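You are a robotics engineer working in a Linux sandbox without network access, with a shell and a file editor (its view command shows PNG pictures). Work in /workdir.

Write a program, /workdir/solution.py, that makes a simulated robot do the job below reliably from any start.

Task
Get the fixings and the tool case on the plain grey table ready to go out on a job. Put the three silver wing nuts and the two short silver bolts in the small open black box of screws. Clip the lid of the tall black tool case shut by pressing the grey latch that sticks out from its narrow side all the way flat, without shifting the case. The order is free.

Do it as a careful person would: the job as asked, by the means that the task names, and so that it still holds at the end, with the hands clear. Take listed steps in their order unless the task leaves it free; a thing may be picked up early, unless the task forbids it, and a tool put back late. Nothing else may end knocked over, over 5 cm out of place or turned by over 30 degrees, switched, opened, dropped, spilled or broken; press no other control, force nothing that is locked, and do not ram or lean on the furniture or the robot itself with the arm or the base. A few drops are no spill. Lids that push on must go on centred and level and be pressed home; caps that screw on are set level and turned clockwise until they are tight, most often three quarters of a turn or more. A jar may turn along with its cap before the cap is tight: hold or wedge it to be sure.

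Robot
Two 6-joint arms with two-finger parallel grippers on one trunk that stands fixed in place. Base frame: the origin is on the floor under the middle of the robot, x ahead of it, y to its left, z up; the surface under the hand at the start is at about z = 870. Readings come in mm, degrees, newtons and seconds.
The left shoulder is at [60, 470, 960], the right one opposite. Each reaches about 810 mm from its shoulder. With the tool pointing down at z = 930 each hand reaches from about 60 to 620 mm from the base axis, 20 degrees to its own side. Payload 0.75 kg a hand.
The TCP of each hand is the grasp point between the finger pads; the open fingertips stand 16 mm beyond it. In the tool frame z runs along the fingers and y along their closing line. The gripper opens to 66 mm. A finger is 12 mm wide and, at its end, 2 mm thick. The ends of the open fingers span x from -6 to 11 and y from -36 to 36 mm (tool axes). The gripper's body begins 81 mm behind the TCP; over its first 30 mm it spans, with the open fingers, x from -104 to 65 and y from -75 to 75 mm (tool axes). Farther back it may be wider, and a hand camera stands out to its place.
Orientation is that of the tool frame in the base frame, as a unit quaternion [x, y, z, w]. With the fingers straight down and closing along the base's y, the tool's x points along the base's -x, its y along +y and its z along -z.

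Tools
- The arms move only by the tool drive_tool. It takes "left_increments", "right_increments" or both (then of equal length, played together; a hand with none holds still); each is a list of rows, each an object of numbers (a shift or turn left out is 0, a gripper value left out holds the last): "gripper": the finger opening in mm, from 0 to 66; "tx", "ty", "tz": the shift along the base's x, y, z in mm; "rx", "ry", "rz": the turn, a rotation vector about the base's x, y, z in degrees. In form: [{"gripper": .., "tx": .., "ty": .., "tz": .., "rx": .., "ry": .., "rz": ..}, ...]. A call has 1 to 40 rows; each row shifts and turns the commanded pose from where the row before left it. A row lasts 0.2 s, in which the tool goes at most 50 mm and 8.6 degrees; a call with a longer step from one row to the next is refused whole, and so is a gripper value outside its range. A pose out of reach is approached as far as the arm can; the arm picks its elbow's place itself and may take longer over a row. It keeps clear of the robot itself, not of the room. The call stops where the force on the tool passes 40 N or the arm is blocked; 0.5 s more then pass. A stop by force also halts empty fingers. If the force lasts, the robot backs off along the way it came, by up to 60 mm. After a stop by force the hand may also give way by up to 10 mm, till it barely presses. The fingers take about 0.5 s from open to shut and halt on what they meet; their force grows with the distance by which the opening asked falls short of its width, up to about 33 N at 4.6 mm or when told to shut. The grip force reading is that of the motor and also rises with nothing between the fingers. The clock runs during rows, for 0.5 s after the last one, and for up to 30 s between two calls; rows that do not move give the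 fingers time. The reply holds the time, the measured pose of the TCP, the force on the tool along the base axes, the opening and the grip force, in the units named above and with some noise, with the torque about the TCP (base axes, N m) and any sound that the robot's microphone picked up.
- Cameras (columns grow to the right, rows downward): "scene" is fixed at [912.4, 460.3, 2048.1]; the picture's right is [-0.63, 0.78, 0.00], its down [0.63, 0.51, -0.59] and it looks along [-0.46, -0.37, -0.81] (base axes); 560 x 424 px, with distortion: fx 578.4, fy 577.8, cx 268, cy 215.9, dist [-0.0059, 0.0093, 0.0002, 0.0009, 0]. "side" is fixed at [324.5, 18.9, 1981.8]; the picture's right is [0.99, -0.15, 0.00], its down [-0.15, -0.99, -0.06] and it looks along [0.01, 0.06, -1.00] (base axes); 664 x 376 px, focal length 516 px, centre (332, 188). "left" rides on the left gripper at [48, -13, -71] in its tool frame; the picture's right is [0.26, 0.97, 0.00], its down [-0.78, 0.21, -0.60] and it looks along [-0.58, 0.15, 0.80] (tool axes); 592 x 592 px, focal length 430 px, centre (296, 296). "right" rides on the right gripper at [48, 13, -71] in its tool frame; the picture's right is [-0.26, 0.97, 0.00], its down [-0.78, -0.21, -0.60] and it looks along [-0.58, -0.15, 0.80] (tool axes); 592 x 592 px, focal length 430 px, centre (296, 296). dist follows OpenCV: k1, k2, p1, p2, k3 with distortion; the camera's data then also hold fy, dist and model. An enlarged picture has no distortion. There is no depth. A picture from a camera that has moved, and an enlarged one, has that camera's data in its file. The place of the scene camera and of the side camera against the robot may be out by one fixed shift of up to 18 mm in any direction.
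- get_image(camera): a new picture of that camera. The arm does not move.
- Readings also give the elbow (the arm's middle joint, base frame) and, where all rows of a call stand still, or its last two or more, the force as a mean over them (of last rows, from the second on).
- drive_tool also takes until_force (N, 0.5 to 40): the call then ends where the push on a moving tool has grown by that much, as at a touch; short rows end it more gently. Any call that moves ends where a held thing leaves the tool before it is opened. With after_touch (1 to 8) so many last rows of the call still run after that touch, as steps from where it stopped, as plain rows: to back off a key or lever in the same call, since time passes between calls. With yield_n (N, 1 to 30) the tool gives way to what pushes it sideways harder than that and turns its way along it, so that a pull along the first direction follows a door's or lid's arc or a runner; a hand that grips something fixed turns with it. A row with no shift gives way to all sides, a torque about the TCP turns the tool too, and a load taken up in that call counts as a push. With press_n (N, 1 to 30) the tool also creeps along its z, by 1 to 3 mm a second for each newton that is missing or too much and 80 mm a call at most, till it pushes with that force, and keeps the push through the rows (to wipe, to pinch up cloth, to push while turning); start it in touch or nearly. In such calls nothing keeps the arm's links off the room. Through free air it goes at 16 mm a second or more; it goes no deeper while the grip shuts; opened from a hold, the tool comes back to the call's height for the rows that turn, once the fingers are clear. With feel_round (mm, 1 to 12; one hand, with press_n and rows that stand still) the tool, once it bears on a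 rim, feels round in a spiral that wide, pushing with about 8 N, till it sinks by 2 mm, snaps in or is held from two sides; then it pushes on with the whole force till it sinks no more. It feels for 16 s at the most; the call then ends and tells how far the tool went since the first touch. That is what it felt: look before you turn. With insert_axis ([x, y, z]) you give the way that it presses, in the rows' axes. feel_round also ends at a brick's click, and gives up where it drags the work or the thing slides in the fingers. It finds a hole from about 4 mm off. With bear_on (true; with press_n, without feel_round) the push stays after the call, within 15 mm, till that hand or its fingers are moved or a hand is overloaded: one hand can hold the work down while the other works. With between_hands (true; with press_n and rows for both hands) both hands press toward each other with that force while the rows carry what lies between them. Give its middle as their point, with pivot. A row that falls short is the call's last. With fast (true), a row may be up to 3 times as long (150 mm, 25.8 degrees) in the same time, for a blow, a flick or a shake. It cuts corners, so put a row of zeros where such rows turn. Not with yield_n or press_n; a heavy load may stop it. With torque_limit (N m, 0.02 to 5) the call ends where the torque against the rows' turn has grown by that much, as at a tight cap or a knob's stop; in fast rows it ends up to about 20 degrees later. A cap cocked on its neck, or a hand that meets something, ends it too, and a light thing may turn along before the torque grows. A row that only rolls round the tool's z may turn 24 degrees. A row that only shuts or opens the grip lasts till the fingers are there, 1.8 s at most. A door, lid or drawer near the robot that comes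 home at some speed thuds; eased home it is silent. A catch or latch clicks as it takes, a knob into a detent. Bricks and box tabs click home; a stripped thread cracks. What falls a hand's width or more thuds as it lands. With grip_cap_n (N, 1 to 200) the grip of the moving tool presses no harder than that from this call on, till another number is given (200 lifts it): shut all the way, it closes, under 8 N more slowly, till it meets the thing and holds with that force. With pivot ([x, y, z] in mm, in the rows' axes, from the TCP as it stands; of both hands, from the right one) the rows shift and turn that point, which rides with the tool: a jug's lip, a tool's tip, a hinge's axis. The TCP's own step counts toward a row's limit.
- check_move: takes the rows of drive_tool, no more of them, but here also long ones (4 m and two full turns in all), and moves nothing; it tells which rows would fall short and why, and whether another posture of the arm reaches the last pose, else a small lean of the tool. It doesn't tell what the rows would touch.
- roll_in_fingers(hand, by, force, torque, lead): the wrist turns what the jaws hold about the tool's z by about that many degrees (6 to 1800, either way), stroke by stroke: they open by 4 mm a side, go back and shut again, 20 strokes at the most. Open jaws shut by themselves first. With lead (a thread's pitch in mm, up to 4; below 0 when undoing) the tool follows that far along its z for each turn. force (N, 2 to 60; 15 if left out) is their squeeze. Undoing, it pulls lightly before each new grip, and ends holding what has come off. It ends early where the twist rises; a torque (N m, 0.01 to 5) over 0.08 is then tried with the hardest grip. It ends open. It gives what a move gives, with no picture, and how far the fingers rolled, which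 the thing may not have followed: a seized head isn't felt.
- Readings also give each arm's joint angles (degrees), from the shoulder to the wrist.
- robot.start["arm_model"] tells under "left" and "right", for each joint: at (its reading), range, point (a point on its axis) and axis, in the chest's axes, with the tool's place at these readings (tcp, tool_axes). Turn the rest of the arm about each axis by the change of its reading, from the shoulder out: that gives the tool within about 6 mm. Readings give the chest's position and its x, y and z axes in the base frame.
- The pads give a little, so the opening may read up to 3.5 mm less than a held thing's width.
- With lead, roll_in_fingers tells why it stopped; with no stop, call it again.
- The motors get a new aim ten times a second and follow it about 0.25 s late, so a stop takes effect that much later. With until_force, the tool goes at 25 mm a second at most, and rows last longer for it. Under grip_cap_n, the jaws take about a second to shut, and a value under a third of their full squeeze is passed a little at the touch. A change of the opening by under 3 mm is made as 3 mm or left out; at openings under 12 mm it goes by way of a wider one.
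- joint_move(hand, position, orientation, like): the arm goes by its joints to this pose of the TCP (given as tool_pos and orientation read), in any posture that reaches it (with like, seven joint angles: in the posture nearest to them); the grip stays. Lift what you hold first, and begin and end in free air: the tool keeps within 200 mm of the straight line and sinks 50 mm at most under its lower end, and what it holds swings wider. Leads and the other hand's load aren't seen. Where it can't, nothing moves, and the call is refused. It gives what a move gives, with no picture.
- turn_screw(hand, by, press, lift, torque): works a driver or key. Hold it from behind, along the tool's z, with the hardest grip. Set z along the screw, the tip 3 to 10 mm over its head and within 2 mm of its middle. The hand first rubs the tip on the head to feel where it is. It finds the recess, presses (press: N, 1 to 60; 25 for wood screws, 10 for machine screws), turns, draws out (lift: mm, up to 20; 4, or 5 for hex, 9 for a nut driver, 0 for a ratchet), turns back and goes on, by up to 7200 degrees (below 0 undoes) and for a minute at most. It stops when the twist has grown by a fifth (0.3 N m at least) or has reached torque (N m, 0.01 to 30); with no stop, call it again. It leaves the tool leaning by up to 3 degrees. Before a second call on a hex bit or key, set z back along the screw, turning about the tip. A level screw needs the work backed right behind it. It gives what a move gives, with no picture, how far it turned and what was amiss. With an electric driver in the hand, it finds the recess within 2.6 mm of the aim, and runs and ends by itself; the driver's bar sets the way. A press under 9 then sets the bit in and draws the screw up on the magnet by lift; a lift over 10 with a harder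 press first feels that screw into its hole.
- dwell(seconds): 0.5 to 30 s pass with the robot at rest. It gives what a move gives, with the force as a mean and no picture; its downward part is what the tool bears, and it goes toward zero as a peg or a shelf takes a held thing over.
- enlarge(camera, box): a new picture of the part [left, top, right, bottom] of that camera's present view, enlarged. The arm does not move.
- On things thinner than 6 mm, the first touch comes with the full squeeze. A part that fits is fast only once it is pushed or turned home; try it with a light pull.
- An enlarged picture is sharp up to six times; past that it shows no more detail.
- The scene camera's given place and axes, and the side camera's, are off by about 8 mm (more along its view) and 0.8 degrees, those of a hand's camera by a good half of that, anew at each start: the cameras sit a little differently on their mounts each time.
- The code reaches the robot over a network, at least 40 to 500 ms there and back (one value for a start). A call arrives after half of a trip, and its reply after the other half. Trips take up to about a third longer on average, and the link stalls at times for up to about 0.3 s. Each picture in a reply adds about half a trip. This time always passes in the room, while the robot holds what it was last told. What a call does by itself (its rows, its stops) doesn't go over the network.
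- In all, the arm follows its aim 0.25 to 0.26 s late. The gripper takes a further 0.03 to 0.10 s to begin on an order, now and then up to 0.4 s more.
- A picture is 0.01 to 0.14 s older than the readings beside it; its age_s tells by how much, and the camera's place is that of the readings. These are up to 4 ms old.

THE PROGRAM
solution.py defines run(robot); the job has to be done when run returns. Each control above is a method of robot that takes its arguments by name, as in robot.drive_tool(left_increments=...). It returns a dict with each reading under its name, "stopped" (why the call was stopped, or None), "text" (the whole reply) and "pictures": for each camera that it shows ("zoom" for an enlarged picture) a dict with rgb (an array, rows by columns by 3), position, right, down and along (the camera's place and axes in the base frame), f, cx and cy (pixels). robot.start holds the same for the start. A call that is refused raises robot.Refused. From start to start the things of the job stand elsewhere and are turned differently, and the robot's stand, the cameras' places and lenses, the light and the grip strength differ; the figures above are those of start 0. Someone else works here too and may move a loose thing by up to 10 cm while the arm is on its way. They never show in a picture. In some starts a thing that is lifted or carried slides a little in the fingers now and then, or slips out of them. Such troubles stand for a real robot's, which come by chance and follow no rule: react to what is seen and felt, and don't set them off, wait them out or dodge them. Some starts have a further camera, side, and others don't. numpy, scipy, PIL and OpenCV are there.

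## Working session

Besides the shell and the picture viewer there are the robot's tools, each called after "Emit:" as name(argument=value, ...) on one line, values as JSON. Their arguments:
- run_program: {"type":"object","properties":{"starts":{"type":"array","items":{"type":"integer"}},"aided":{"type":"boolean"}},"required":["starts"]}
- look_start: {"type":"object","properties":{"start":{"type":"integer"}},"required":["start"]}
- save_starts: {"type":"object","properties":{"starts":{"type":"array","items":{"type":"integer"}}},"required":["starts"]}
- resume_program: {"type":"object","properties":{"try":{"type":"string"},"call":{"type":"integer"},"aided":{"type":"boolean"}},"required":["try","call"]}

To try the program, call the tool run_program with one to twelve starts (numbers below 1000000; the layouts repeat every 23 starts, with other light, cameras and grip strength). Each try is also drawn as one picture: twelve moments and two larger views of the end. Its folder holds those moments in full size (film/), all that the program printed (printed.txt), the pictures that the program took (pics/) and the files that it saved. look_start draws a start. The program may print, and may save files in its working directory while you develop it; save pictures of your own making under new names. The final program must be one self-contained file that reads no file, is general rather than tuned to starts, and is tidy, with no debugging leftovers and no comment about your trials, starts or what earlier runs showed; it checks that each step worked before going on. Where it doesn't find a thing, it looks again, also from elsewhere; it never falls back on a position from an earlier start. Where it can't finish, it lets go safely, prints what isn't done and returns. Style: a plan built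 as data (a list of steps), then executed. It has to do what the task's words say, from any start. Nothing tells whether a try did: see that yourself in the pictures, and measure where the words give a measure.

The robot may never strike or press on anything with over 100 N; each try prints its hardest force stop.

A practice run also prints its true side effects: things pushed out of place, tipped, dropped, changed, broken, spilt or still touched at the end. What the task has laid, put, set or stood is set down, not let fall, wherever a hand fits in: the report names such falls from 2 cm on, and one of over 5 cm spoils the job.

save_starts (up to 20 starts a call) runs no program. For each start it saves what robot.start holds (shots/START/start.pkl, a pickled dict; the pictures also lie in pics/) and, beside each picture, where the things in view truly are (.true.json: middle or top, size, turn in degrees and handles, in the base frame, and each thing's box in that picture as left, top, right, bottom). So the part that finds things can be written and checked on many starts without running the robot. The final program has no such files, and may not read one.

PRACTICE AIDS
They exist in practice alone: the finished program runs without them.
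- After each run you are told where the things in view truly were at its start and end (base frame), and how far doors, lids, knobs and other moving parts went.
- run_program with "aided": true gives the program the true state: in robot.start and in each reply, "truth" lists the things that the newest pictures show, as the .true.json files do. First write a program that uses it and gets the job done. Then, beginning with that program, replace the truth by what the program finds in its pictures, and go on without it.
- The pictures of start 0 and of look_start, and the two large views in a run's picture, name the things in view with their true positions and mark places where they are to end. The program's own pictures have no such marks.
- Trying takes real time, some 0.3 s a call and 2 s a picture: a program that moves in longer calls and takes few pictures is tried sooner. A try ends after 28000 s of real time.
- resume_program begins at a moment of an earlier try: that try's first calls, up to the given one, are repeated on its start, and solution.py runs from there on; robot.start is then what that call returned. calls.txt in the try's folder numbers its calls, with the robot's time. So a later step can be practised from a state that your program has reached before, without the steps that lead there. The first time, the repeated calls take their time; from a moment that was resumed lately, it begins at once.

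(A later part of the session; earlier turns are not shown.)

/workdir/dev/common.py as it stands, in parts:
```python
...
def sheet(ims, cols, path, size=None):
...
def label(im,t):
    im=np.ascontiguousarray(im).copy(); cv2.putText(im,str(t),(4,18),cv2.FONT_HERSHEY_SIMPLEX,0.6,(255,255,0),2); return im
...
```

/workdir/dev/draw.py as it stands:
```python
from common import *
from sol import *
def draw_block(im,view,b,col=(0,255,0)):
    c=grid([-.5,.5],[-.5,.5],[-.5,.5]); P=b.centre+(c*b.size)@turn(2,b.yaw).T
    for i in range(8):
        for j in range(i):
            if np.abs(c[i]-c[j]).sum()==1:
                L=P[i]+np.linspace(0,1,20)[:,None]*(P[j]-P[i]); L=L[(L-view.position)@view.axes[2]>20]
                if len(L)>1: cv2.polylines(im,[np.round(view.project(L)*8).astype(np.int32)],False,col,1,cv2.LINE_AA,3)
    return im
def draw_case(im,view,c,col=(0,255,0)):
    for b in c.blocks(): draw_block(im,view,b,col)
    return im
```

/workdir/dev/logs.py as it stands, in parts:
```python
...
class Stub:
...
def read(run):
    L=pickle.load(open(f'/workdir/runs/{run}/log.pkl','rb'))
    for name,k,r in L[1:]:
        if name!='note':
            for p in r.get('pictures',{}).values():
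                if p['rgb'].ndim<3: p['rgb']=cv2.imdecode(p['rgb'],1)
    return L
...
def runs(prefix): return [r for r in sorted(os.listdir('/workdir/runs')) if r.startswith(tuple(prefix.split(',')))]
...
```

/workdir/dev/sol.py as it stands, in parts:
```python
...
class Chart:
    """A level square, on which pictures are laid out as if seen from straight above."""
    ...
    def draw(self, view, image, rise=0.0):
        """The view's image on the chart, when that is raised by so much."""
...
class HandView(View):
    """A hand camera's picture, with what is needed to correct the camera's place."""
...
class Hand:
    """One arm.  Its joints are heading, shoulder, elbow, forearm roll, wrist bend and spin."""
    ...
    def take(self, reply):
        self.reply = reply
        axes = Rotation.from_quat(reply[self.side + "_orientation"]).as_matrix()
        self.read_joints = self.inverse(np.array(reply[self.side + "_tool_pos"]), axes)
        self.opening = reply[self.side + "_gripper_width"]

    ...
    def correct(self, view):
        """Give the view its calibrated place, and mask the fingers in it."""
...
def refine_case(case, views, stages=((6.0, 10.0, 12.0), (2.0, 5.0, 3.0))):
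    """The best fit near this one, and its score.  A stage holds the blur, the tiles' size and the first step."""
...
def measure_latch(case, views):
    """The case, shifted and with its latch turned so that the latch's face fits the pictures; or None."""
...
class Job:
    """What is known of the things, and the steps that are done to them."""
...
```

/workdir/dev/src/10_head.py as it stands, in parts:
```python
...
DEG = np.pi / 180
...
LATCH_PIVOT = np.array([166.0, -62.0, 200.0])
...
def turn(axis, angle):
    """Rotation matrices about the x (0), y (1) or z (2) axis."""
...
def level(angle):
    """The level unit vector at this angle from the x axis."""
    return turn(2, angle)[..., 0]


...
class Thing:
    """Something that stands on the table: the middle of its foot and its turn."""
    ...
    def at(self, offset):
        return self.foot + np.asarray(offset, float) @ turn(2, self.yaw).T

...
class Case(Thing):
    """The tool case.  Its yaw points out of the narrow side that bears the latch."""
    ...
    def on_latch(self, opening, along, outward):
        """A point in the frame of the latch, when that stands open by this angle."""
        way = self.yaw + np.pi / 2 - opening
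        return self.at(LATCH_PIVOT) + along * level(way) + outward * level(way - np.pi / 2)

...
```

Emit:
run_program(starts=[3,19,22,16])

```text
start 3: the program ran to its end; ended at 268 s after 131 calls; force stops 0; side effects: none; picture: runs/011_start3/film.png
truly, at the start (base frame, mm): wing nut middle [503.0, 97.0, 880.0], turned 48.0 degrees; box of wood screws middle [422.0, 40.0, 896.0], turned 108.0 degrees; wing nut middle [388.0, 235.0, 880.0], turned 142.0 degrees; wing nut middle [485.0, -73.0, 880.0], turned -130.0 degrees; short hex bolt middle [347.0, 162.0, 874.0], turned -90.0 degrees; short hex bolt middle [313.0, 42.0, 874.0], turned -90.0 degrees; tool case catch middle [528.0, -95.0, 1070.0], turned to 70.0 degrees (shut 0.0, open 80.0); black tool case middle [445.0, -286.0, 1090.0], turned 90.0 degrees; tool case lid middle [551.0, -291.0, 1072.0], turned to 0.6 degrees (shut 0.0, open 170.0)
truly, at the end (base frame, mm): wing nut middle [425.0, 38.0, 883.0], turned -152.0 degrees; box of wood screws middle [421.0, 43.0, 896.0], turned 109.0 degrees; wing nut middle [438.0, 21.0, 883.0], turned -172.0 degrees; wing nut middle [427.0, 47.0, 887.0], turned -73.0 degrees; short hex bolt middle [426.0, 24.0, 878.0], turned 130.0 degrees; short hex bolt middle [415.0, 53.0, 877.0], turned -61.0 degrees; tool case catch middle [498.0, -125.0, 1070.0], turned to -0.0 degrees (shut 0.0, open 80.0); black tool case middle [443.0, -291.0, 1090.0], turned 91.0 degrees; tool case lid middle [548.0, -294.0, 1072.0], turned to 0.0 degrees (shut 0.0, open 170.0)
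truly, parts that move: tool case catch turns from 0 (shut) to 80 (open) degrees: 70 at the start, -0 to 70 on the way, -0 at the end; tool case lid turns from 0 (shut) to 170 (open) degrees: 0.6 at the start, -0 to 0.6 on the way, 0 at the end; middle outfeed drawer slides from 0 (shut) to 220 (open) mm: 0 at the start, 0 to 0 on the way, 0 at the end; right outfeed drawer slides from 0 (shut) to 220 (open) mm: 0 at the start, 0 to 0 on the way, 0 at the end

start 19: the program ran to its end; ended at 237 s after 126 calls; force stops 0; side effects: none; picture: runs/011_start19/film.png
truly, at the start (base frame, mm): wing nut middle [376.0, 314.0, 880.0], turned 113.0 degrees; box of wood screws middle [478.0, 40.0, 896.0], turned 26.0 degrees; wing nut middle [464.0, 239.0, 880.0], turned 10.0 degrees; wing nut middle [337.0, -1.0, 880.0], turned 33.0 degrees; short hex bolt middle [347.0, 212.0, 874.0], turned -90.0 degrees; short hex bolt middle [313.0, 92.0, 874.0], turned -90.0 degrees; tool case catch middle [525.0, -45.0, 1070.0], turned to 70.0 degrees (shut 0.0, open 80.0); black tool case middle [445.0, -236.0, 1090.0], turned 90.0 degrees; tool case lid middle [549.0, -241.0, 1072.0], turned to 0.0 degrees (shut 0.0, open 170.0); left magnet knob middle [623.0, -425.0, 921.0], turned to 0.0 degrees (shut 0.0, open 180.0); magnetic board comb middle [628.0, -507.0, 882.0], slid to 0.0 (shut 0.0, open 9.0)
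truly, at the end (base frame, mm): wing nut middle [501.0, 48.0, 883.0], turned 118.0 degrees; box of wood screws middle [474.0, 42.0, 896.0], turned 26.0 degrees; wing nut middle [484.0, 43.0, 883.0], turned 123.0 degrees; wing nut middle [471.0, 26.0, 884.0], turned -49.0 degrees; short hex bolt middle [490.0, 48.0, 886.0], turned -75.0 degrees; short hex bolt middle [465.0, 28.0, 884.0], turned -69.0 degrees; tool case catch middle [499.0, -72.0, 1070.0], turned to -0.0 degrees (shut 0.0, open 80.0); black tool case middle [444.0, -238.0, 1090.0], turned 90.0 degrees; tool case lid middle [548.0, -242.0, 1072.0], turned to 0.0 degrees (shut 0.0, open 170.0)
truly, parts that move: tool case catch turns from 0 (shut) to 80 (open) degrees: 70 at the start, -0 to 70 on the way, -0 at the end; tool case lid turns from 0 (shut) to 170 (open) degrees: 0 at the start, 0 to 0 on the way, 0 at the end; left magnet knob turns from 0 (shut) to 180 (open) degrees: 0 at the start, 0 to 0 on the way, 0 at the end; magnetic board comb slides from 0 (shut) to 9 (open) mm: 0 at the start, 0 to 0 on the way, 0 at the end; middle outfeed drawer slides from 0 (shut) to 220 (open) mm: 0 at the start, 0 to 0 on the way, 0 at the end

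start 22: the program ran to its end; ended at 309 s after 155 calls; force stops 0; side effects: none; picture: runs/011_start22/film.png
truly, at the start (base frame, mm): wing nut middle [338.0, 359.0, 880.0], turned 14.0 degrees; box of wood screws middle [431.0, 170.0, 896.0], turned -88.0 degrees; wing nut middle [496.0, 334.0, 880.0], turned 134.0 degrees; wing nut middle [466.0, 2.0, 880.0], turned -17.0 degrees; short hex bolt middle [347.0, 262.0, 874.0], turned -90.0 degrees; short hex bolt middle [313.0, 142.0, 874.0], turned -90.0 degrees; tool case catch middle [525.0, 5.0, 1070.0], turned to 70.0 degrees (shut 0.0, open 80.0); black tool case middle [445.0, -186.0, 1090.0], turned 90.0 degrees; tool case lid middle [549.0, -191.0, 1072.0], turned to 0.0 degrees (shut 0.0, open 170.0); left magnet knob middle [623.0, -375.0, 921.0], turned to 0.0 degrees (shut 0.0, open 180.0); magnetic board comb middle [628.0, -457.0, 882.0], slid to 0.0 (shut 0.0, open 9.0)
truly, at the end (base frame, mm): wing nut middle [425.0, 146.0, 883.0], turned 4.0 degrees; box of wood screws middle [430.0, 169.0, 896.0], turned -87.0 degrees; wing nut middle [431.0, 160.0, 883.0], turned -176.0 degrees; wing nut middle [430.0, 162.0, 892.0], turned 94.0 degrees; short hex bolt middle [434.0, 166.0, 891.0], turned -95.0 degrees; tool case catch middle [500.0, -22.0, 1070.0], turned to -0.0 degrees (shut 0.0, open 80.0); black tool case middle [444.0, -187.0, 1090.0], turned 90.0 degrees; tool case lid middle [549.0, -191.0, 1072.0], turned to 0.0 degrees (shut 0.0, open 170.0)
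truly, parts that move: tool case catch turns from 0 (shut) to 80 (open) degrees: 70 at the start, -0 to 70 on the way, -0 at the end; tool case lid turns from 0 (shut) to 170 (open) degrees: 0 at the start, 0 to 0 on the way, 0 at the end; left magnet knob turns from 0 (shut) to 180 (open) degrees: 0 at the start, 0 to 0 on the way, 0 at the end; magnetic board comb slides from 0 (shut) to 9 (open) mm: 0 at the start, 0 to 0 on the way, 0 at the end; middle outfeed drawer slides from 0 (shut) to 220 (open) mm: 0 at the start, 0 to 0 on the way, 0 at the end; small magnetic board comb slides from 0 (shut) to 8 (open) mm: -0 at the start, -0 to -0 on the way, -0 at the end; right outfeed drawer slides from 0 (shut) to 220 (open) mm: 0 at the start, 0 to 0 on the way, 0 at the end
T: put part 4 of  0 the part is not in the fingers

start 16: the program ran to its end; ended at 495 s after 244 calls; force stops 0; side effects: none; picture: runs/011_start16/film.png
truly, at the start (base frame, mm): wing nut middle [315.0, 170.0, 880.0], turned 106.0 degrees; box of wood screws middle [405.0, 86.0, 896.0], turned -173.0 degrees; wing nut middle [540.0, 116.0, 880.0], turned 74.0 degrees; wing nut middle [434.0, 9.0, 880.0], turned -9.0 degrees; short hex bolt middle [347.0, 212.0, 874.0], turned -90.0 degrees; short hex bolt middle [313.0, 92.0, 874.0], turned -90.0 degrees; tool case catch middle [525.0, -45.0, 1070.0], turned to 70.0 degrees (shut 0.0, open 80.0); black tool case middle [445.0, -236.0, 1090.0], turned 90.0 degrees; tool case lid middle [549.0, -241.0, 1072.0], turned to 0.0 degrees (shut 0.0, open 170.0); left magnet knob middle [623.0, -425.0, 921.0], turned to 0.0 degrees (shut 0.0, open 180.0); magnetic board comb middle [628.0, -507.0, 882.0],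 slid to 0.0 (shut 0.0, open 9.0)
truly, at the end (base frame, mm): wing nut middle [406.0, 90.0, 878.0], turned 102.0 degrees; box of wood screws middle [403.0, 87.0, 896.0], turned -173.0 degrees; wing nut middle [364.0, 90.0, 878.0], turned 78.0 degrees; wing nut middle [382.0, 89.0, 883.0], turned 83.0 degrees; short hex bolt middle [430.0, 85.0, 878.0], turned -177.0 degrees; short hex bolt middle [421.0, 89.0, 878.0], turned -170.0 degrees; tool case catch middle [500.0, -72.0, 1070.0], turned to -0.0 degrees (shut 0.0, open 80.0); black tool case middle [444.0, -238.0, 1090.0], turned 90.0 degrees; tool case lid middle [549.0, -242.0, 1072.0], turned to 0.0 degrees (shut 0.0, open 170.0)
truly, parts that move: tool case catch turns from 0 (shut) to 80 (open) degrees: 70 at the start, -0 to 70 on the way, -0 at the end; tool case lid turns from 0 (shut) to 170 (open) degrees: 0 at the start, 0 to 0 on the way, 0 at the end; left magnet knob turns from 0 (shut) to 180 (open) degrees: 0 at the start, 0 to 0 on the way, 0 at the end; magnetic board comb slides from 0 (shut) to 9 (open) mm: 0 at the start, 0 to 0 on the way, 0 at the end; middle outfeed drawer slides from 0 (shut) to 220 (open) mm: 0 at the start, 0 to 0 on the way, 0 at the end; right outfeed drawer slides from 0 (shut) to 220 (open) mm: 0 at the start, 0 to 0 on the way, 0 at the end
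T: put part 3 of  0 the part is not in the fingers
T: put part 3 of  1 the part is not in the fingers
T: put part 5 of  0 no more wing nuts or bolts were seen on the table
T: put part 5 of  1 no more wing nuts or bolts were seen on the table
T: put part 5 of  2 no more wing nuts or bolts were seen on the table
```

```bash
cd /workdir/dev; cat > brief.sh <<'E'
#!/bin/bash
# brief.sh RUN [from-pattern] : compact view of dbg.txt
grep -v -e "w 6[56]\.[0-9]" /workdir/runs/$1/dbg.txt | sed -n "/${2:-STEP put}/,/${3:-STEP draw}/p" | sed -e 's/stopped in row \([0-9]*\).*/STOP\1/' -e "s/{'until_force': 24.0}/UF/" -e "s/ get_image {'camera': 'left'}/ IMG/" | awk '/IMG/{img=img" "$1;next} {if(img!=""){print "img"img; img=""} print}' | cut -c1-${W:-190}
E
chmod +x brief.sh; ./brief.sh 011_start22 "part 4 of" | head -90
```

```text
== STEP put part 4 of 5 in the box 0
>> plan_grasp way [457.7   0.1 878.6] h -35 t 21 l-24
  79 l t160 7  [454.6, 60.4, 982.8] F [-3.7, 4.7, 3.4] w 35.8 0.1  
img 80
>> find_parts [N[457.9  -2. ] y162 s0.70]
  81 l t162 3  [455.7, 42.4, 951.8] F [-15.0, 14.8, -0.7] w 35.8 0.0  
    go [449.4  35.2 935.6] err [ 0.4 -1.5  0.7] 
  82 l t164 8  [460.7, 23.6, 921.8] F [-15.2, 14.9, 0.2] w 35.8 0.1  
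    go [453.6  16.7 904.6] err [ 1.3 -1.5  1.6] 
  83 l t166 9 UF [463.5, 8.4, 896.6] F [-15.6, 15.9, 0.8] w 35.8 0.0  
  84 l t167 1 UF [464.6, 7.6, 894.4] F [-17.4, 17.0, -0.6] w 35.8 0.1  
    ease [457.2   1.1 878.6] err [ 1.6 -1.8  0.2] short -0.7
  85 l t169 2  [464.6, 7.6, 894.3] F [-14.5, 14.3, -1.3] w 16.6 0.0  
  86 l t170 4 UF [464.4, 5.8, 893.4] F [15.8, -14.5, 0.0] w 16.6 0.0  
    ease [457.2   1.1 875. ] err [ 1.5 -3.6  2.8] short 4.4
  87 l t172 2  [464.4, 5.4, 895.2] F [12.6, -10.1, -0.2] w 0.0 25.8  
== TROUBLE the part is not in the fingers
  88 l t174 9  [450.1, 59.5, 970.2] F [18.0, -15.3, -0.5] w 0.0 25.6  
    go [445.6  51.9 963.6] err [-1.7 -1.1 -8.9] 
== STEP put part 4 of 5 in the box 1
img 90 92 94 96 98 100 102 104
>> refine_box thing [423.6 163. ] y92.9
>> find_box thing [423.6 163. ] y92.9
>> find_parts [N[453.6 -10.8] y154 s0.60, B[339.6 257.8] y8 s0.60, B[231.7 385.1] y139 s0.47, B[696.9 214.7] y139 s0.45, B[550.7 487.6] y112 s0.37, B[559.3 246.1] y12 s0.26]
>> plan_grasp way [452.1  -8.  876.9] h -46 t 39 l-16
  105 l t207 11  [412.5, 67.8, 974.3] F [2.0, -2.7, 6.1] w 35.8 0.1  
img 106
>> find_parts [N[453.6  -8.8] y156 s0.48]
  107 l t209 4  [427.1, 47.4, 947.6] F [-11.3, 11.8, 0.8] w 35.8 0.0  
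    go [427.1  38.1 933.9] err [-0.8  1.3 -2.3] 
  108 l t212 8  [441.3, 21.5, 920.5] F [-10.7, 13.4, 1.2] w 35.8 0.1  
    go [440.7  14.1 902.9] err [-0.  -0.4  1.5] 
  109 l t215 12 UF [454.2, 1.4, 892.7] F [-12.4, 14.1, 2.8] w 35.8 0.1  
    ease [452.1  -6.  876.9] err [ 1.7 -0.3 -0.2] short -0.9
  110 l t216 2  [454.1, -0.8, 894.1] F [-7.2, 7.2, 3.6] w 17.0 0.0  
  111 l t218 4 UF [453.4, 1.6, 890.4] F [5.3, -6.5, 6.5] w 17.0 0.0  
    ease [452.1  -6.  874.9] err [ 0.8 -0.  -0.5] short -0.1
  112 l t219 2  [453.4, 2.5, 890.3] F [-5.9, 6.4, 3.6] w 1.9 32.5  
  113 l t222 12  [415.8, 67.6, 973.8] F [12.3, -13.5, -2.5] w 1.9 32.8  
    go [414.8  59.8 961.9] err [ 0.  -0.4 -4.1] 
>> plan_release way [424.5 147.  897.9] h-267 t  0 l  0
  114 l t227 20  [431.5, 153.1, 1001.8] F [-17.8, 16.1, -7.9] w 1.9 33.3  
img 115
>> refine_box thing [422.1 164.1] y93.4
  116 l t229 3  [430.1, 152.4, 978.1] F [20.7, -16.4, 4.5] w 1.9 32.6  
    go [422.9 148.2 963.9] err [ 0.7 -0.9 -3.3] 
  117 l t230 2  [429.0, 153.1, 967.5] F [20.0, -16.3, 3.4] w 1.9 32.8  
    go [422.9 148.2 949.9] err [-0.3 -0.2  0.1] 
  118 l t233 14 UF [429.0, 153.3, 947.2] F [3.6, -3.4, 8.1] w 1.9 32.8  
  119 l t234 1 UF [429.3, 154.0, 940.7] F [-12.9, 11.4, -3.4] w 1.9 33.0  
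    ease [422.9 148.2 925.9] err [-0.1  0.8 -2.6] short -2.6
  120 l t237 10 UF [428.7, 153.0, 914.6] F [3.5, -2.2, 7.8] w 1.9 33.0  
    ease [422.9 148.2 897.9] err [-0.7  0.  -0.7] short -0.7
  121 l t238 2  [428.2, 153.6, 912.1] F [-2.5, 3.4, 2.5] w 16.6 0.1  
  122 l t241 10  [428.1, 153.3, 997.5] F [-1.6, 1.0, -10.3] w 16.6 0.0  
    go [422.9 148.2 982.9] err [-1.2  0.  -2.9] 
== STEP put part 5 of 5 in the box 0
>> plan_grasp way [339.8 257.8 869.2] h   8 t  3 l  0
  123 l t244 11  [344.8, 258.2, 976.5] F [11.8, -10.5, 2.9] w 31.7 0.1  
img 124
>> find_parts [B[338.  258.8] y185 s0.50]
  125 l t246 4  [343.6, 262.9, 942.5] F [2.6, -1.0, 7.0] w 31.7 0.0  
    go [335.2 258.5 926.2] err [-0.4  2.5 -1.7] 
  126 l t248 6  [344.4, 261.2, 911.6] F [2.3, -0.4, 8.0] w 31.7 0.0  
    go [336.8 258.7 895.2] err [-1.1  1.  -1.4] 
  127 l t251 9 UF [345.8, 261.7, 886.6] F [2.1, -2.7, 12.8] w 31.4 0.0  
    ease [338.2 258.9 869.2] err [-1.1  1.6 -0.3] short -0.1
  128 l t252 2  [346.3, 261.7, 886.5] F [1.5, -1.5, 13.3] w 4.8 33.1  
  129 l t255 9  [342.1, 261.2, 969.3] F [0.5, 1.2, -10.3] w 4.8 33.4  
    go [333.8 258.3 954.2] err [-0.4  0.8 -2.9] 
>> plan_release way [423.6 163.  879.3] h   3 t  0 l  0
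  130 l t257 5  [431.8, 165.1, 983.8] F [-14.3, 13.2, -5.3] w 4.8 33.2  
img 131
>> refine_box thing [422.9 164. ] y92.7
  132 l t259 4  [432.6, 165.4, 964.8] F [2.7, -2.8, 6.7] w 4.8 32.6  
    go [422.9 164.  945.3] err [ 0.3 -1.   2. ] 
  133 l t260 4  [433.4, 167.4, 950.0] F [4.2, -2.6, 6.7] w 4.8 32.8  
    go [422.9 164.  931.3] err [1.  1.2 1.2] 
  134 l t263 9 UF [433.2, 165.4, 923.9] F [3.5, -2.6, 6.1] w 4.8 32.9  
    ease [422.9 164.  907.3] err [ 0.8 -0.7 -0.8] short -0.8
  135 l t266 10 UF [433.1, 164.9, 905.4] F [7.1, -5.4, 23.7] w 4.8 33.2  
  136 l t267 3 UF [433.8, 164.8, 905.3] F [1.0, 0.2, 26.6] w 4.8 33.2  
    ease [422.9 164.  879.3] err [ 1.6 -1.5  8.5] short 8.6
  137 l t273 2  [434.6, 164.7, 906.4] F [-3.4, 5.2, 24.4] w 8.6 0.0  
  138 l t276 9  [427.9, 170.6, 957.5] F [-0.7, 2.4, -9.5] w 16.6 0.1  
    go [422.9 164.  964.3] err [ -5.1   4.7 -24. ] 
== STEP see that no part is left on the table 0
img 140 142 144 146 148 150 152 154
>> refine_box thing [423.6 163. ] y93.0
>> find_box thing [423.6 163. ] y93.0
```

```bash
cd /workdir/dev; grep -e ">> find_parts" -e STEP -e TROUBLE -e ">> plan" -e "_box" ../runs/011_start16/dbg.txt | cut -c1-250; ./brief.sh 011_start16 "part 3 of" "part 4 of" | head -48
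```

```text
== STEP find the tool case 0
== STEP move the idle hand aside 0
== STEP survey the table 0
>> refine_box thing [398.3  77. ] y6.1
>> find_box thing [398.3  77. ] y6.1
>> find_parts [N[426.9   0.4] y170 s0.85, N[309.9 163.4] y104 s0.84, N[534.9 105.4] y74 s0.84, B[ 662.5 -111.8] y162 s0.58, B[341.2 205.3] y8 s0.56, B[ 679.5 -114.4] y2 s0.50, B[681.7 155.7] y106 s0.48, B[309.6  86. ] y171 s0.44, B[550.3 357.5] y84 s
== STEP press the latch flat 0
== STEP put part 1 of 5 in the box 0
>> plan_grasp way [427.7   0.4 872.2] h  -0 t 18 l  0
>> find_parts [N[426.9  -0.6] y170 s0.89]
>> plan_release way [385.9  75.6 887.6] h-264 t  0 l -7
>> refine_box thing [399.2  80.7] y6.3
== STEP put part 2 of 5 in the box 0
>> plan_grasp way [309.8 163.9 871.3] h-266 t  9 l  0
>> find_parts [N[311.4 163.9] y104 s0.89, B[343.9 201.8] y17 s0.49]
>> plan_release way [398.3  77.  883.6] h-264 t  0 l  0
>> refine_box thing [396.7  80.8] y6.9
== STEP put part 3 of 5 in the box 0
>> plan_grasp way [532.  105.4 880. ] h  46 t 18 l-24
>> find_parts [N[535.9 105.4] y72 s0.91, B[546.7 136.9] y99 s0.54, B[568.5  57. ] y-12 s0.47, B[581.5  82. ] y117 s0.33]
== TROUBLE the part is not in the fingers
== STEP put part 3 of 5 in the box 1
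>> refine_box thing [396.4  78.3] y6.5
>> find_box thing [396.4  78.3] y6.5
>> find_parts [N[543.4  98.9] y58 s0.73, B[341.6 205.6] y7 s0.58, B[ 662.  -111.2] y157 s0.52, B[551.8 428.1] y94 s0.40, B[311.8  85.9] y169 s0.37, B[548.5 162.6] y94 s0.30]
>> plan_grasp way [540.7 100.6 880.1] h   9 t 21 l-24
>> find_parts [N[543.4  97.9] y58 s0.81, B[544.8 139.3] y77 s0.41, B[582.4 131. ] y-9 s0.34]
== TROUBLE the part is not in the fingers
== STEP put part 3 of 5 in the box 2
>> refine_box thing [396.5  78.1] y6.6
>> find_box thing [396.5  78.1] y6.6
>> find_parts [N[545.4  89.9] y12 s0.69, B[340.2 205.5] y185 s0.59, B[ 661.2 -110.8] y156 s0.48, B[311.8  85.8] y170 s0.39, B[233.2 351.2] y27 s0.34, B[548.1 156.9] y88 s0.34, B[547.6 141.7] y80 s0.30, B[551.9 426.5] y96 s0.28, B[550. 378.] y89 s0.27
>> plan_grasp way [340.2 205.5 870.4] h   5 t  0 l  0
>> find_parts [B[339.5 204.6] y7 s0.66]
>> plan_release way [416.9  77.4 881.8] h -83 t  5 l  7
>> refine_box thing [396.2  78. ] y5.7
== STEP put part 4 of 5 in the box 0
>> plan_grasp way [545.2  90.  875.3] h  -1 t 24 l -8
>> find_parts [N[545.9  88.9] y10 s0.65, B[547.  131.1] y70 s0.45, B[585.2  72. ] y163 s0.36, B[585.7 132.6] y8 s0.35, B[544.   54.5] y71 s0.26]
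>> plan_release way [383.4  76.6 892.8] h-263 t  0 l -7
>> refine_box thing [397.3  80.8] y6.6
== STEP put part 5 of 5 in the box 0
>> refine_box thing [396.3  78.2] y6.6
>> find_box thing [396.3  78.2] y6.6
>> find_parts [B[ 664.  -112.1] y162 s0.52, B[310.8  86. ] y171 s0.37, B[548.6 163.3] y93 s0.34, B[233.3 348.7] y31 s0.34, B[ 683.4 -114.6] y4 s0.33, B[547.4 141.7] y80 s0.29, B[545.8  84.3] y95 s0.27]
== TROUBLE no more wing nuts or bolts were seen on the table
== STEP put part 5 of 5 in the box 1
>> refine_box thing [396.3  78.2] y6.6
>> find_box thing [396.3  78.2] y6.6
>> find_parts [B[553.7 429.1] y103 s0.48, B[ 661.2 -110.8] y157 s0.45, B[310.8  86. ] y171 s0.38, B[548.2 160.7] y92 s0.35, B[233.8 351.1] y35 s0.34, B[549.1 359.8] y84 s0.31]
== TROUBLE no more wing nuts or bolts were seen on the table
== STEP put part 5 of 5 in the box 2
>> refine_box thing [396.2  78.3] y6.7
>> find_box thing [396.2  78.3] y6.7
>> find_parts [B[ 663.9 -112.3] y162 s0.52, B[233.4 350. ] y33 s0.41, B[310.5  86.5] y172 s0.39, B[549.6 378.1] y90 s0.33, B[547.8 161.1] y93 s0.32, B[561.2 422.3] y140 s0.27, B[546.9 142. ] y79 s0.26, B[548.6 357.8] y84 s0.25]
== TROUBLE no more wing nuts or bolts were seen on the table
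== STEP put part 5 of 5 in the box 3
>> refine_box thing [396.1  78.3] y6.6
>> find_box thing [396.1  78.3] y6.6
>> find_parts [B[ 663.  -112.2] y160 s0.45, B[547.8 159.7] y91 s0.40, B[310.8  85.8] y170 s0.40, B[550.4 377.8] y95 s0.28, B[551.7 419.3] y83 s0.26, B[548.6 361.2] y85 s0.25]
>> plan_grasp way [311.3  85.7 871.6] h-185 t-12 l  0
>> find_parts [B[312.7  86.3] y-5 s0.36]
>> plan_release way [399.9  78.7 885.3] h -83 t  0 l  7
>> refine_box thing [395.9  78.5] y6.4
== STEP see that no part is left on the table 0
>> refine_box thing [396.1  78.2] y6.6
>> find_box thing [396.1  78.2] y6.6
>> find_parts [B[ 662.9 -111.6] y159 s0.50, B[548.3 162.5] y93 s0.32, B[621. 377.] y149 s0.31, B[550.2 378.4] y92 s0.26]
== STEP draw the hand back 0
== STEP put part 3 of 5 in the box 0
>> plan_grasp way [532.  105.4 880. ] h  46 t 18 l-24
  66 l t138 8  [483.0, 114.6, 982.4] F [14.0, -17.4, 2.9] w 35.8 0.1  
img 67
>> find_parts [N[535.9 105.4] y72 s0.91, B[546.7 136.9] y99 s0.54, B[568.5  57. ] y-12 s0.47, B[581.5  82. ] y117 s0.33]
  68 l t140 5  [500.9, 116.0, 956.5] F [-11.1, 9.8, -0.1] w 35.8 0.0  
    go [500.5 106.1 937. ] err [0.2 1.  2.4] 
  69 l t143 8  [520.4, 114.4, 922.8] F [-13.2, 12.7, 0.6] w 35.8 0.0  
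    go [518.2 105.7 906. ] err [ 2.4 -0.  -0.1] 
  70 l t146 10 UF [535.3, 112.4, 897.4] F [-14.9, 13.7, -0.1] w 35.8 0.2  
    ease [533.  105.4 880. ] err [ 2.7 -1.7  0.7] short -0.6
  71 l t147 2  [535.8, 112.0, 897.7] F [-4.3, 3.3, 2.5] w 16.8 0.1  
  72 l t148 4 UF [534.3, 112.9, 894.0] F [15.2, -14.2, 0.1] w 16.8 0.4  
  73 l t150 1 UF [533.6, 113.6, 893.6] F [11.0, -9.5, -2.8] w 16.5 0.1  
    ease [533.  105.4 876.3] err [ 1.  -0.4  0.5] short 1.0
  74 l t151 2  [532.4, 114.0, 897.7] F [5.9, -4.6, -2.1] w 0.0 18.2  
== TROUBLE the part is not in the fingers
  75 l t154 9  [485.2, 116.3, 972.2] F [10.6, -10.8, -2.0] w 0.0 18.1  
    go [484.6 106.5 965. ] err [ -0.    1.1 -10.3] 
== STEP put part 3 of 5 in the box 1
img 77 79 81 83 85 87 89 91
>> refine_box thing [396.4  78.3] y6.5
>> find_box thing [396.4  78.3] y6.5
>> find_parts [N[543.4  98.9] y58 s0.73, B[341.6 205.6] y7 s0.58, B[ 662.  -111.2] y157 s0.52, B[551.8 428.1] y94 s0.40, B[311.8  85.9] y169 s0.37, B[548.5 162.6] y94 s0.30]
>> plan_grasp way [540.7 100.6 880.1] h   9 t 21 l-24
  92 l t192 11  [495.5, 142.8, 980.3] F [14.3, -12.5, 1.0] w 36.0 0.0  
img 93
>> find_parts [N[543.4  97.9] y58 s0.81, B[544.8 139.3] y77 s0.41, B[582.4 131. ] y-9 s0.34]
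  94 l t194 4  [511.5, 130.4, 952.9] F [-11.5, 8.0, -1.1] w 36.0 0.0  
    go [511.5 118.7 937.1] err [ 0.3 -0.2  2.5] 
  95 l t197 8  [529.2, 118.8, 919.4] F [-14.3, 10.9, -1.5] w 36.0 0.0  
    go [527.4 108.4 906.1] err [ 2.4 -1.3  0.2] 
  96 l t200 10 UF [542.1, 111.3, 894.3] F [-14.9, 11.9, 0.9] w 36.0 0.0  
    ease [540.7  99.6 880.1] err [2.3 0.1 1.1] short 0.2
  97 l t201 2  [542.9, 109.3, 895.0] F [-15.1, 11.3, -0.7] w 17.0 0.0  
  98 l t202 4 UF [542.4, 112.8, 890.5] F [11.5, -7.5, 9.3] w 17.5 0.9  
  99 l t204 2 UF [541.5, 112.1, 890.5] F [-9.0, 8.3, 1.4] w 17.5 1.0  
    ease [540.7  99.6 876.5] err [1.7 1.  0.9] short 1.2
  100 l t205 2  [541.0, 109.8, 891.8] F [-0.2, 0.5, 3.0] w 0.0 17.0  
== TROUBLE the part is not in the fingers
  101 l t208 10  [494.7, 141.9, 973.3] F [13.9, -10.7, -0.3] w 0.0 17.1  
    go [497.1 128.1 965.1] err [-2.8  1.7 -5.3] 
== STEP put part 3 of 5 in the box 2
img 103 105 107 109 111 113 115 117
>> refine_box thing [396.5  78.1] y6.6
>> find_box thing [396.5  78.1] y6.6
>> find_parts [N[545.4  89.9] y12 s0.69, B[340.2 205.5] y185 s0.59, B[ 661.2 -110.8] y156 s0.48, B[311.8  85.8] y170 s0.39, B[233.2 351.2] y27 s0.34, B[548.1 156.9] y88 s0.34, B[547.6 141.7]
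>> plan_grasp way [340.2 205.5 870.4] h   5 t  0 l  0
```

```bash
cd /workdir/dev
cat >> logs.py <<'E'
def all_views(run):
    "call number -> corrected view (with the calibration the program had at the end)"
    L=read(run); h=Hand(Stub(L[0][2]),'left'); V={}; n=0
    cal=[r for name,k,r in L[1:] if name=='note' and k=='cal'][-1]; h.offsets,h.mount_error=cal
    for name,k,r in L[1:]:
        if name=='note': continue
        n+=1
        if 't' in r: h.take(r)
        if 'left' in r.get('pictures',{}): V[n]=h.correct(HandView(r['pictures']['left'],h.read_joints,h.opening))
    return h,V
import re
def nums(s): return [float(x) for x in re.findall(r'-?\d+\.?\d*',s)]
def job_of(run):
    "Job with the case and first box that the run measured"
    T=open(f'/workdir/runs/{run}/dbg.txt').read().split('\n'); j=Job(None)
    c=nums([l for l in T if l.startswith('>> measure_latch case')][0]); j.case=Case(np.array(c[:3]),c[3]*DEG,0.); j.table=c[2]
    b=nums([l for l in T if l.startswith('>> find_box thing')][0]); j.box=Thing(np.array(b[:2]+[j.table]),b[2]*DEG)
    return j
E
python3 - <<'E'
from logs import *
h,V=all_views('011_start16'); j=job_of('011_start16'); ks=sorted(V)
ims=[]
ch=Chart(np.array([311,86,j.table]),70,0.5)
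for k in ks[:8]+[k for k in ks if 195<k<225][-2:]:
    ims.append(label(ch.draw(V[k],V[k].rgb,3),k))
sheet(ims,5,'/workdir/view/a.png',(300,300))
E
```

```text
(no output)
```

View /workdir/view/a.png

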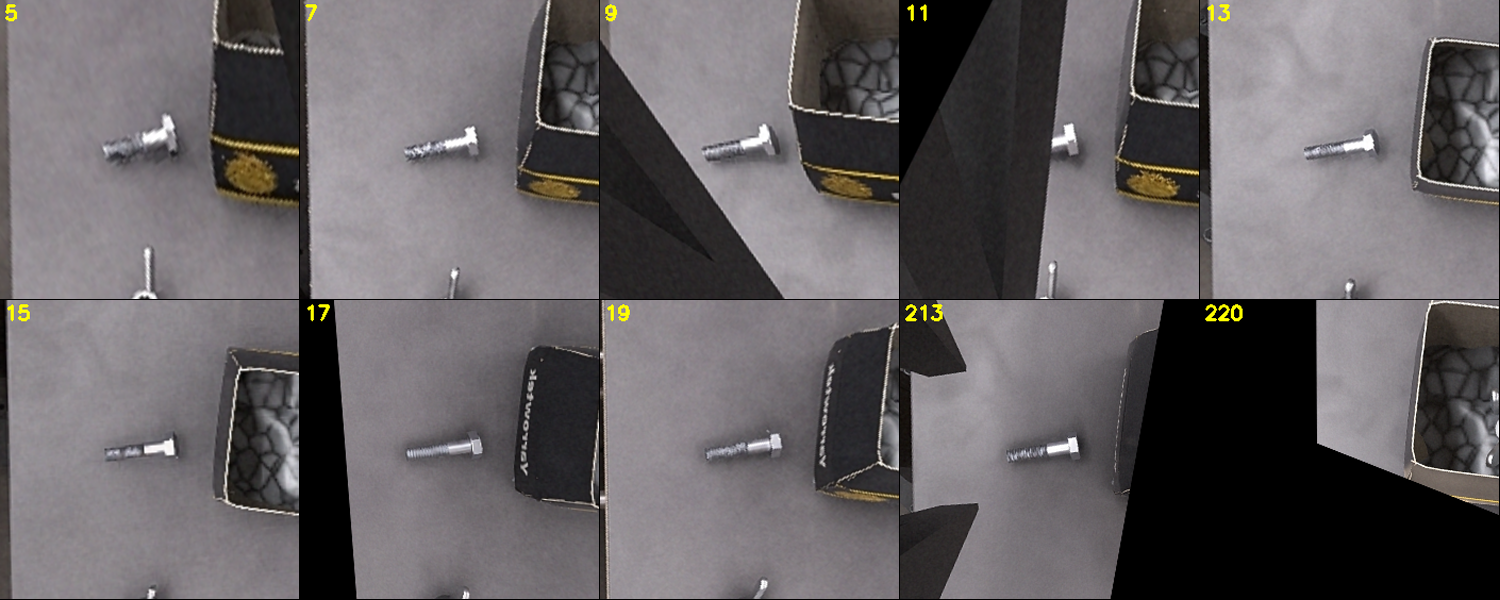

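```bash
cd /workdir/dev; for r in 011_start3 011_start19 011_start22 011_start16; do grep -e ">> spot" -e ">> table" ../runs/$r/dbg.txt; ./brief.sh $r "press the latch" "STEP put" | grep -v -e STEP -e img; done
```

```text
>> spot_case case [ 477.  -305.7  870. ] y91.1 o73.9
>> table_rise -0.869577397197423
  24 l t54 6  [536.8, -9.2, 1070.9] F [21.6, -14.6, 0.0] w 0.0 24.1  
  25 l t56 6  [533.9, -55.5, 1084.2] F [-19.6, 16.6, -4.4] w 0.0 24.3  
    go [ 541.5  -70.4 1069.1] err [-1.5  1.5  6. ] 
  26 l t59 10  [500.1, -65.2, 1071.7] F [21.6, -12.1, -0.8] w 0.0 24.6  
  27 l t62 10  [471.6, -90.0, 1082.3] F [-14.7, 21.0, -2.7] w 0.0 23.5  
  28 l t64 5  [468.0, -107.3, 1082.4] F [-15.9, 21.9, -2.2] w 0.0 24.1  
  29 l t66 6  [462.3, -54.5, 1071.5] F [14.3, -16.9, -2.4] w 0.0 23.7  
    go [ 474.1  -61.1 1069.1] err [-5.7 -6.5 -7. ] 
>> measure_latch case [ 466.  -296.3  869.1] y89.9 o-2.7
>> spot_case case [ 478.2 -227.4  870. ] y90.9 o80.0
>> table_rise 4.050267952202706
  24 l t49 6  [531.8, 45.4, 1069.6] F [19.7, -11.0, -0.4] w 0.0 18.1  
  25 l t51 6  [532.0, -3.4, 1078.3] F [-16.0, 12.9, -2.2] w 0.0 18.5  
    go [ 530.3  -19.3 1074.1] err [0.1 0.7 2.9] 
  26 l t53 10  [495.2, -11.4, 1072.6] F [19.6, -11.1, -0.1] w 0.0 18.5  
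  27 l t56 10  [471.7, -37.1, 1079.2] F [-9.7, 14.8, -2.1] w 0.0 18.1  
  28 l t57 4  [464.6, -54.8, 1079.3] F [-11.1, 16.3, -1.1] w 0.0 18.1  
  29 l t59 6  [458.6, -0.7, 1072.7] F [13.8, -13.1, -2.2] w 0.0 18.1  
    go [ 462.9  -10.  1074.1] err [-5.7 -6.  -2.5] 
>> measure_latch case [ 458.1 -243.5  874.1] y89.9 o-4.3
>> spot_case case [ 478.6 -168.3  870. ] y87.1 o49.9
>> table_rise -1.1381823673258042
  24 l t51 6  [531.1, 94.2, 1071.5] F [21.0, -9.0, 0.0] w 0.0 26.0  
  25 l t53 6  [530.3, 43.7, 1079.2] F [-9.6, 6.5, 2.2] w 0.0 26.2  
    go [ 531.9   29.8 1068.9] err [ 0.6 -0.6  3.1] 
  26 l t56 11  [491.7, 37.3, 1073.3] F [20.7, -9.2, -0.1] w 0.0 26.6  
  27 l t59 9  [466.1, 9.8, 1077.2] F [-13.0, 15.2, -3.3] w 0.0 25.2  
  28 l t60 4  [462.4, -7.1, 1077.4] F [-13.5, 17.7, -3.2] w 0.0 25.7  
  29 l t63 7  [458.6, 47.7, 1078.3] F [14.7, -12.9, 0.3] w 0.0 25.7  
    go [ 464.5   39.3 1068.9] err [-3.6 -5.7  1.9] 
>> measure_latch case [ 460.7 -196.   868.9] y89.7 o-4.0
>> spot_case case [ 467.1 -234.4  870. ] y90.3 o50.5
>> table_rise 0.36665181441169
  24 l t54 5  [526.7, 39.2, 1070.0] F [2.7, -0.5, 5.9] w 0.0 18.1  
  25 l t56 5  [527.4, -9.8, 1067.4] F [-15.3, 13.6, -2.0] w 0.0 18.0  
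    go [ 531.2  -25.5 1070.4] err [ 0.6  0.3 -3.3] 
  26 l t59 11  [489.7, -17.4, 1065.3] F [17.6, -9.6, 0.2] w 0.0 17.9  
  27 l t62 11  [464.3, -43.5, 1071.3] F [-10.9, 16.1, -2.5] w 0.0 18.4  
  28 l t63 4  [459.7, -60.6, 1071.8] F [-12.4, 18.7, -2.3] w 0.0 18.5  
  29 l t65 6  [452.3, -7.8, 1072.7] F [13.8, -13.7, -0.6] w 0.0 18.3  
    go [ 463.9  -15.6 1070.4] err [-6.1 -6.8  0.8] 
>> measure_latch case [ 457.8 -251.5  870.4] y89.4 o-1.0
```

```bash
cd /workdir/dev; cat > t_press.py <<'E'
from logs import *
import sys
for run in runs(sys.argv[1]):
    T=open(f'/workdir/runs/{run}/dbg.txt').read().split('\n'); L=read(run)
    h,V=all_views(run); ks=sorted(V)[:10]; W=[V[k] for k in ks]
    c=nums([l for l in T if l.startswith('>> spot_case')][0]); rise=nums([l for l in T if l.startswith('>> table_rise')][0])[0]
    case,_=refine_case(Case(np.array(c[:2]+[870+rise]),c[3]*DEG,c[4]*DEG),W)
    after=measure_latch(Case(case.foot,case.yaw,0.),[V[k] for k in sorted(V)[10:12]])
    n=0; out=[]
    for name,k,r in L[1:]:
        if name=='note': continue
        n+=1
        if 't' in r: h.take(r)
        if ks[-1]+1<n<sorted(V)[10]-2:
            d=(h.tip-case.at(LATCH_PIVOT))@turn(2,case.yaw); r_=np.hypot(d[0],d[1]); out.append('(%.1f out, %.1f along; r%.0f z%.0f)'%(d[0],d[1],r_,d[2]))
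    print(run,'o%.0f yaw%.1f'%(case.opening/DEG,case.yaw/DEG),*out[-3:],'after',(after.at(LATCH_PIVOT)-case.at(LATCH_PIVOT))@turn(2,case.yaw),round(after.opening/DEG,1),'tip-after %.1f'%(((h.tip-after.on_latch(after.opening,60,0)))@level(case.yaw)*0+((after.on_latch(after.opening,60,0)-case.on_latch(0,60,0))@level(case.yaw))))
E
python3 t_press.py 011
```

```text
011_start16 o65 yaw89.3 (53.5 out, 28.8 along; r61 z-6) (27.1 out, 54.2 along; r61 z-1) (9.8 out, 59.2 along; r60 z-0) after [-0.4  1.6  0. ] -1.1 tip-after -1.6
011_start19 o64 yaw89.9 (53.0 out, 28.8 along; r60 z-3) (27.6 out, 52.6 along; r59 z3) (10.1 out, 59.7 along; r61 z3) after [1.9 2.6 0. ] -4.2 tip-after -2.5
011_start22 o66 yaw89.2 (54.8 out, 31.6 along; r63 z-3) (27.1 out, 56.9 along; r63 z0) (10.2 out, 60.5 along; r61 z0) after [2.  1.4 0. ] -4.8 tip-after -3.0
011_start3 o66 yaw90.0 (52.2 out, 27.6 along; r59 z-7) (27.3 out, 56.2 along; r62 z4) (9.9 out, 59.8 along; r61 z4) after [0.2 5.6 0. ] -2.6 tip-after -2.6
```

```bash
cd /workdir/runs; for r in 009_start0 009_start4 009_start12; do grep -e "^TR" -e "^err" $r/dbg.txt | head -16 | cut -c1-230; echo; done
```

```text
err [-0.1 -0.5 -1.7]
TR start [('catch', [532.0, -24.0], 70.0), ('e lid', [511.0, -353.0], 0.0), (' case', [445.0, -186.0], 90.0)] tip [ 532.1   33.1 1067.4]
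err [ 1.1  0.7 -0.1]
TR 70 [('catch', [532.0, -24.0], 69.9), ('e lid', [511.0, -353.0], -0.0), (' case', [445.0, -186.0], 90.0)] tip [ 511.8   33.1 1070.2]
err [ 4.6  4.4 -0.4]
TR 50 [('catch', [530.0, -24.0], 56.3), ('e lid', [511.0, -353.0], -0.0), (' case', [444.0, -186.0], 90.0)] tip [ 495.7   29.1 1070. ]
err [ 0.9 -0.4  0.1]
TR 30 [('catch', [530.0, -24.0], 29.0), (' case', [444.0, -186.0], 90.0), ('e lid', [511.0, -353.0], -0.0)] tip [ 476.2   10.3 1070.5]
err [-0.7 -0.9  3.1]
TR 15 [('catch', [529.0, -24.0], 12.2), (' case', [444.0, -186.0], 91.0), ('e lid', [511.0, -353.0], -0.0)] tip [ 466.6   -3.9 1073.4]
err [0.2 1.5 3.1]
TR 0 [('catch', [529.0, -25.0], -0.0), (' case', [444.0, -187.0], 91.0), ('e lid', [511.0, -354.0], -0.0)] tip [ 463.1  -16.7 1073.4]
err [ 0.3 -1.4  3.3]
TR push1.5 [('catch', [529.0, -28.0], -0.0), (' case', [444.0, -190.0], 90.0), ('e lid', [511.0, -356.0], -0.0)] tip [ 463.2  -19.6 1073.7]
err [ 0.1 -3.7  3. ]
TR push3 [('catch', [530.0, -30.0], -0.0), (' case', [444.0, -192.0], 90.0), ('e lid', [511.0, -359.0], -0.0)] tip [ 463.1  -21.9 1073.3]

err [-0.8 -1.3 -2.3]
TR start [('catch', [582.0, -124.0], 70.0), ('e lid', [561.0, -453.0], 0.0), (' case', [495.0, -286.0], 90.0)] tip [ 590.3  -68.4 1071.7]
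err [ 2.4  2.1 -6.6]
TR 70 [('catch', [582.0, -124.0], 68.7), ('e lid', [561.0, -453.0], -0.0), (' case', [495.0, -286.0], 90.0)] tip [ 570.7  -67.2 1065.9]
err [ 6.3  5.8 -6.1]
TR 50 [('catch', [579.0, -124.0], 56.7), ('e lid', [561.0, -453.0], -0.0), (' case', [494.0, -286.0], 91.0)] tip [ 555.   -71.4 1066.4]
err [-1.2 -0.2  6.8]
TR 30 [('catch', [579.0, -125.0], 28.2), (' case', [493.0, -288.0], 91.0), ('e lid', [561.0, -454.0], -0.0)] tip [ 531.9  -91.6 1079.3]
err [-1.2 -0.1 11. ]
TR 15 [('catch', [578.0, -125.0], 12.5), (' case', [493.0, -288.0], 91.0), ('e lid', [561.0, -454.0], -0.0)] tip [ 523.9 -105.2 1083.5]
err [-1.1 -0.8  6.1]
TR 0 [('catch', [580.0, -129.0], -0.0), (' case', [494.0, -291.0], 90.0), ('e lid', [561.0, -458.0], -0.0)] tip [ 519.9 -121.1 1078.6]
err [-0.9 -2.2  5.6]
TR push1.5 [('catch', [580.0, -131.0], -0.0), (' case', [494.0, -293.0], 90.0), ('e lid', [561.0, -459.0], 0.0)] tip [ 520.1 -122.5 1078.1]
err [ 0.5 -4.1  3.5]
TR push3 [('catch', [581.0, -133.0], -0.0), (' case', [494.0, -294.0], 90.0), ('e lid', [561.0, -461.0], 0.1)] tip [ 521.5 -124.5 1075.9]

err [-0.3  2.2  4.6]
TR start [('catch', [532.0, -124.0], 70.0), ('e lid', [511.0, -453.0], 0.0), (' case', [445.0, -286.0], 90.0)] tip [ 530.5  -76.5 1068.1]
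err [ 3.6  1.  -6.1]
TR 70 [('catch', [532.0, -124.0], 69.6), ('e lid', [511.0, -453.0], -0.0), (' case', [445.0, -286.0], 90.0)] tip [ 512.3  -75.6 1062.1]
err [ 7.2  4.6 -5.2]
TR 50 [('catch', [529.0, -125.0], 57.8), ('e lid', [511.0, -453.0], -0.0), (' case', [444.0, -287.0], 91.0)] tip [ 496.2  -79.4 1063. ]
err [-1.9 -0.6  3.2]
TR 30 [('catch', [528.0, -125.0], 29.9), (' case', [443.0, -287.0], 91.0), ('e lid', [511.0, -454.0], -0.0)] tip [ 471.2  -98.4 1071.5]
err [-1.1 -0.7  6.2]
TR 15 [('catch', [528.0, -125.0], 15.1), (' case', [443.0, -287.0], 91.0), ('e lid', [511.0, -454.0], -0.0)] tip [ 463.6 -111.9 1074.4]
err [-2.1 -1.2  5.1]
TR 0 [('catch', [528.0, -125.0], -0.0), (' case', [443.0, -288.0], 91.0), ('e lid', [511.0, -454.0], -0.0)] tip [ 458.  -127.6 1073.3]
err [-1.6 -3.3  4.7]
TR push1.5 [('catch', [528.0, -127.0], -0.0), (' case', [443.0, -290.0], 91.0), ('e lid', [511.0, -456.0], 0.0)] tip [ 458.6 -129.7 1073. ]
err [-1.  -3.7  4.7]
TR push3 [('catch', [529.0, -128.0], -0.0), (' case', [443.0, -290.0], 91.0), ('e lid', [511.0, -456.0], 0.1)] tip [ 459.2 -130.1 1072.9]
```

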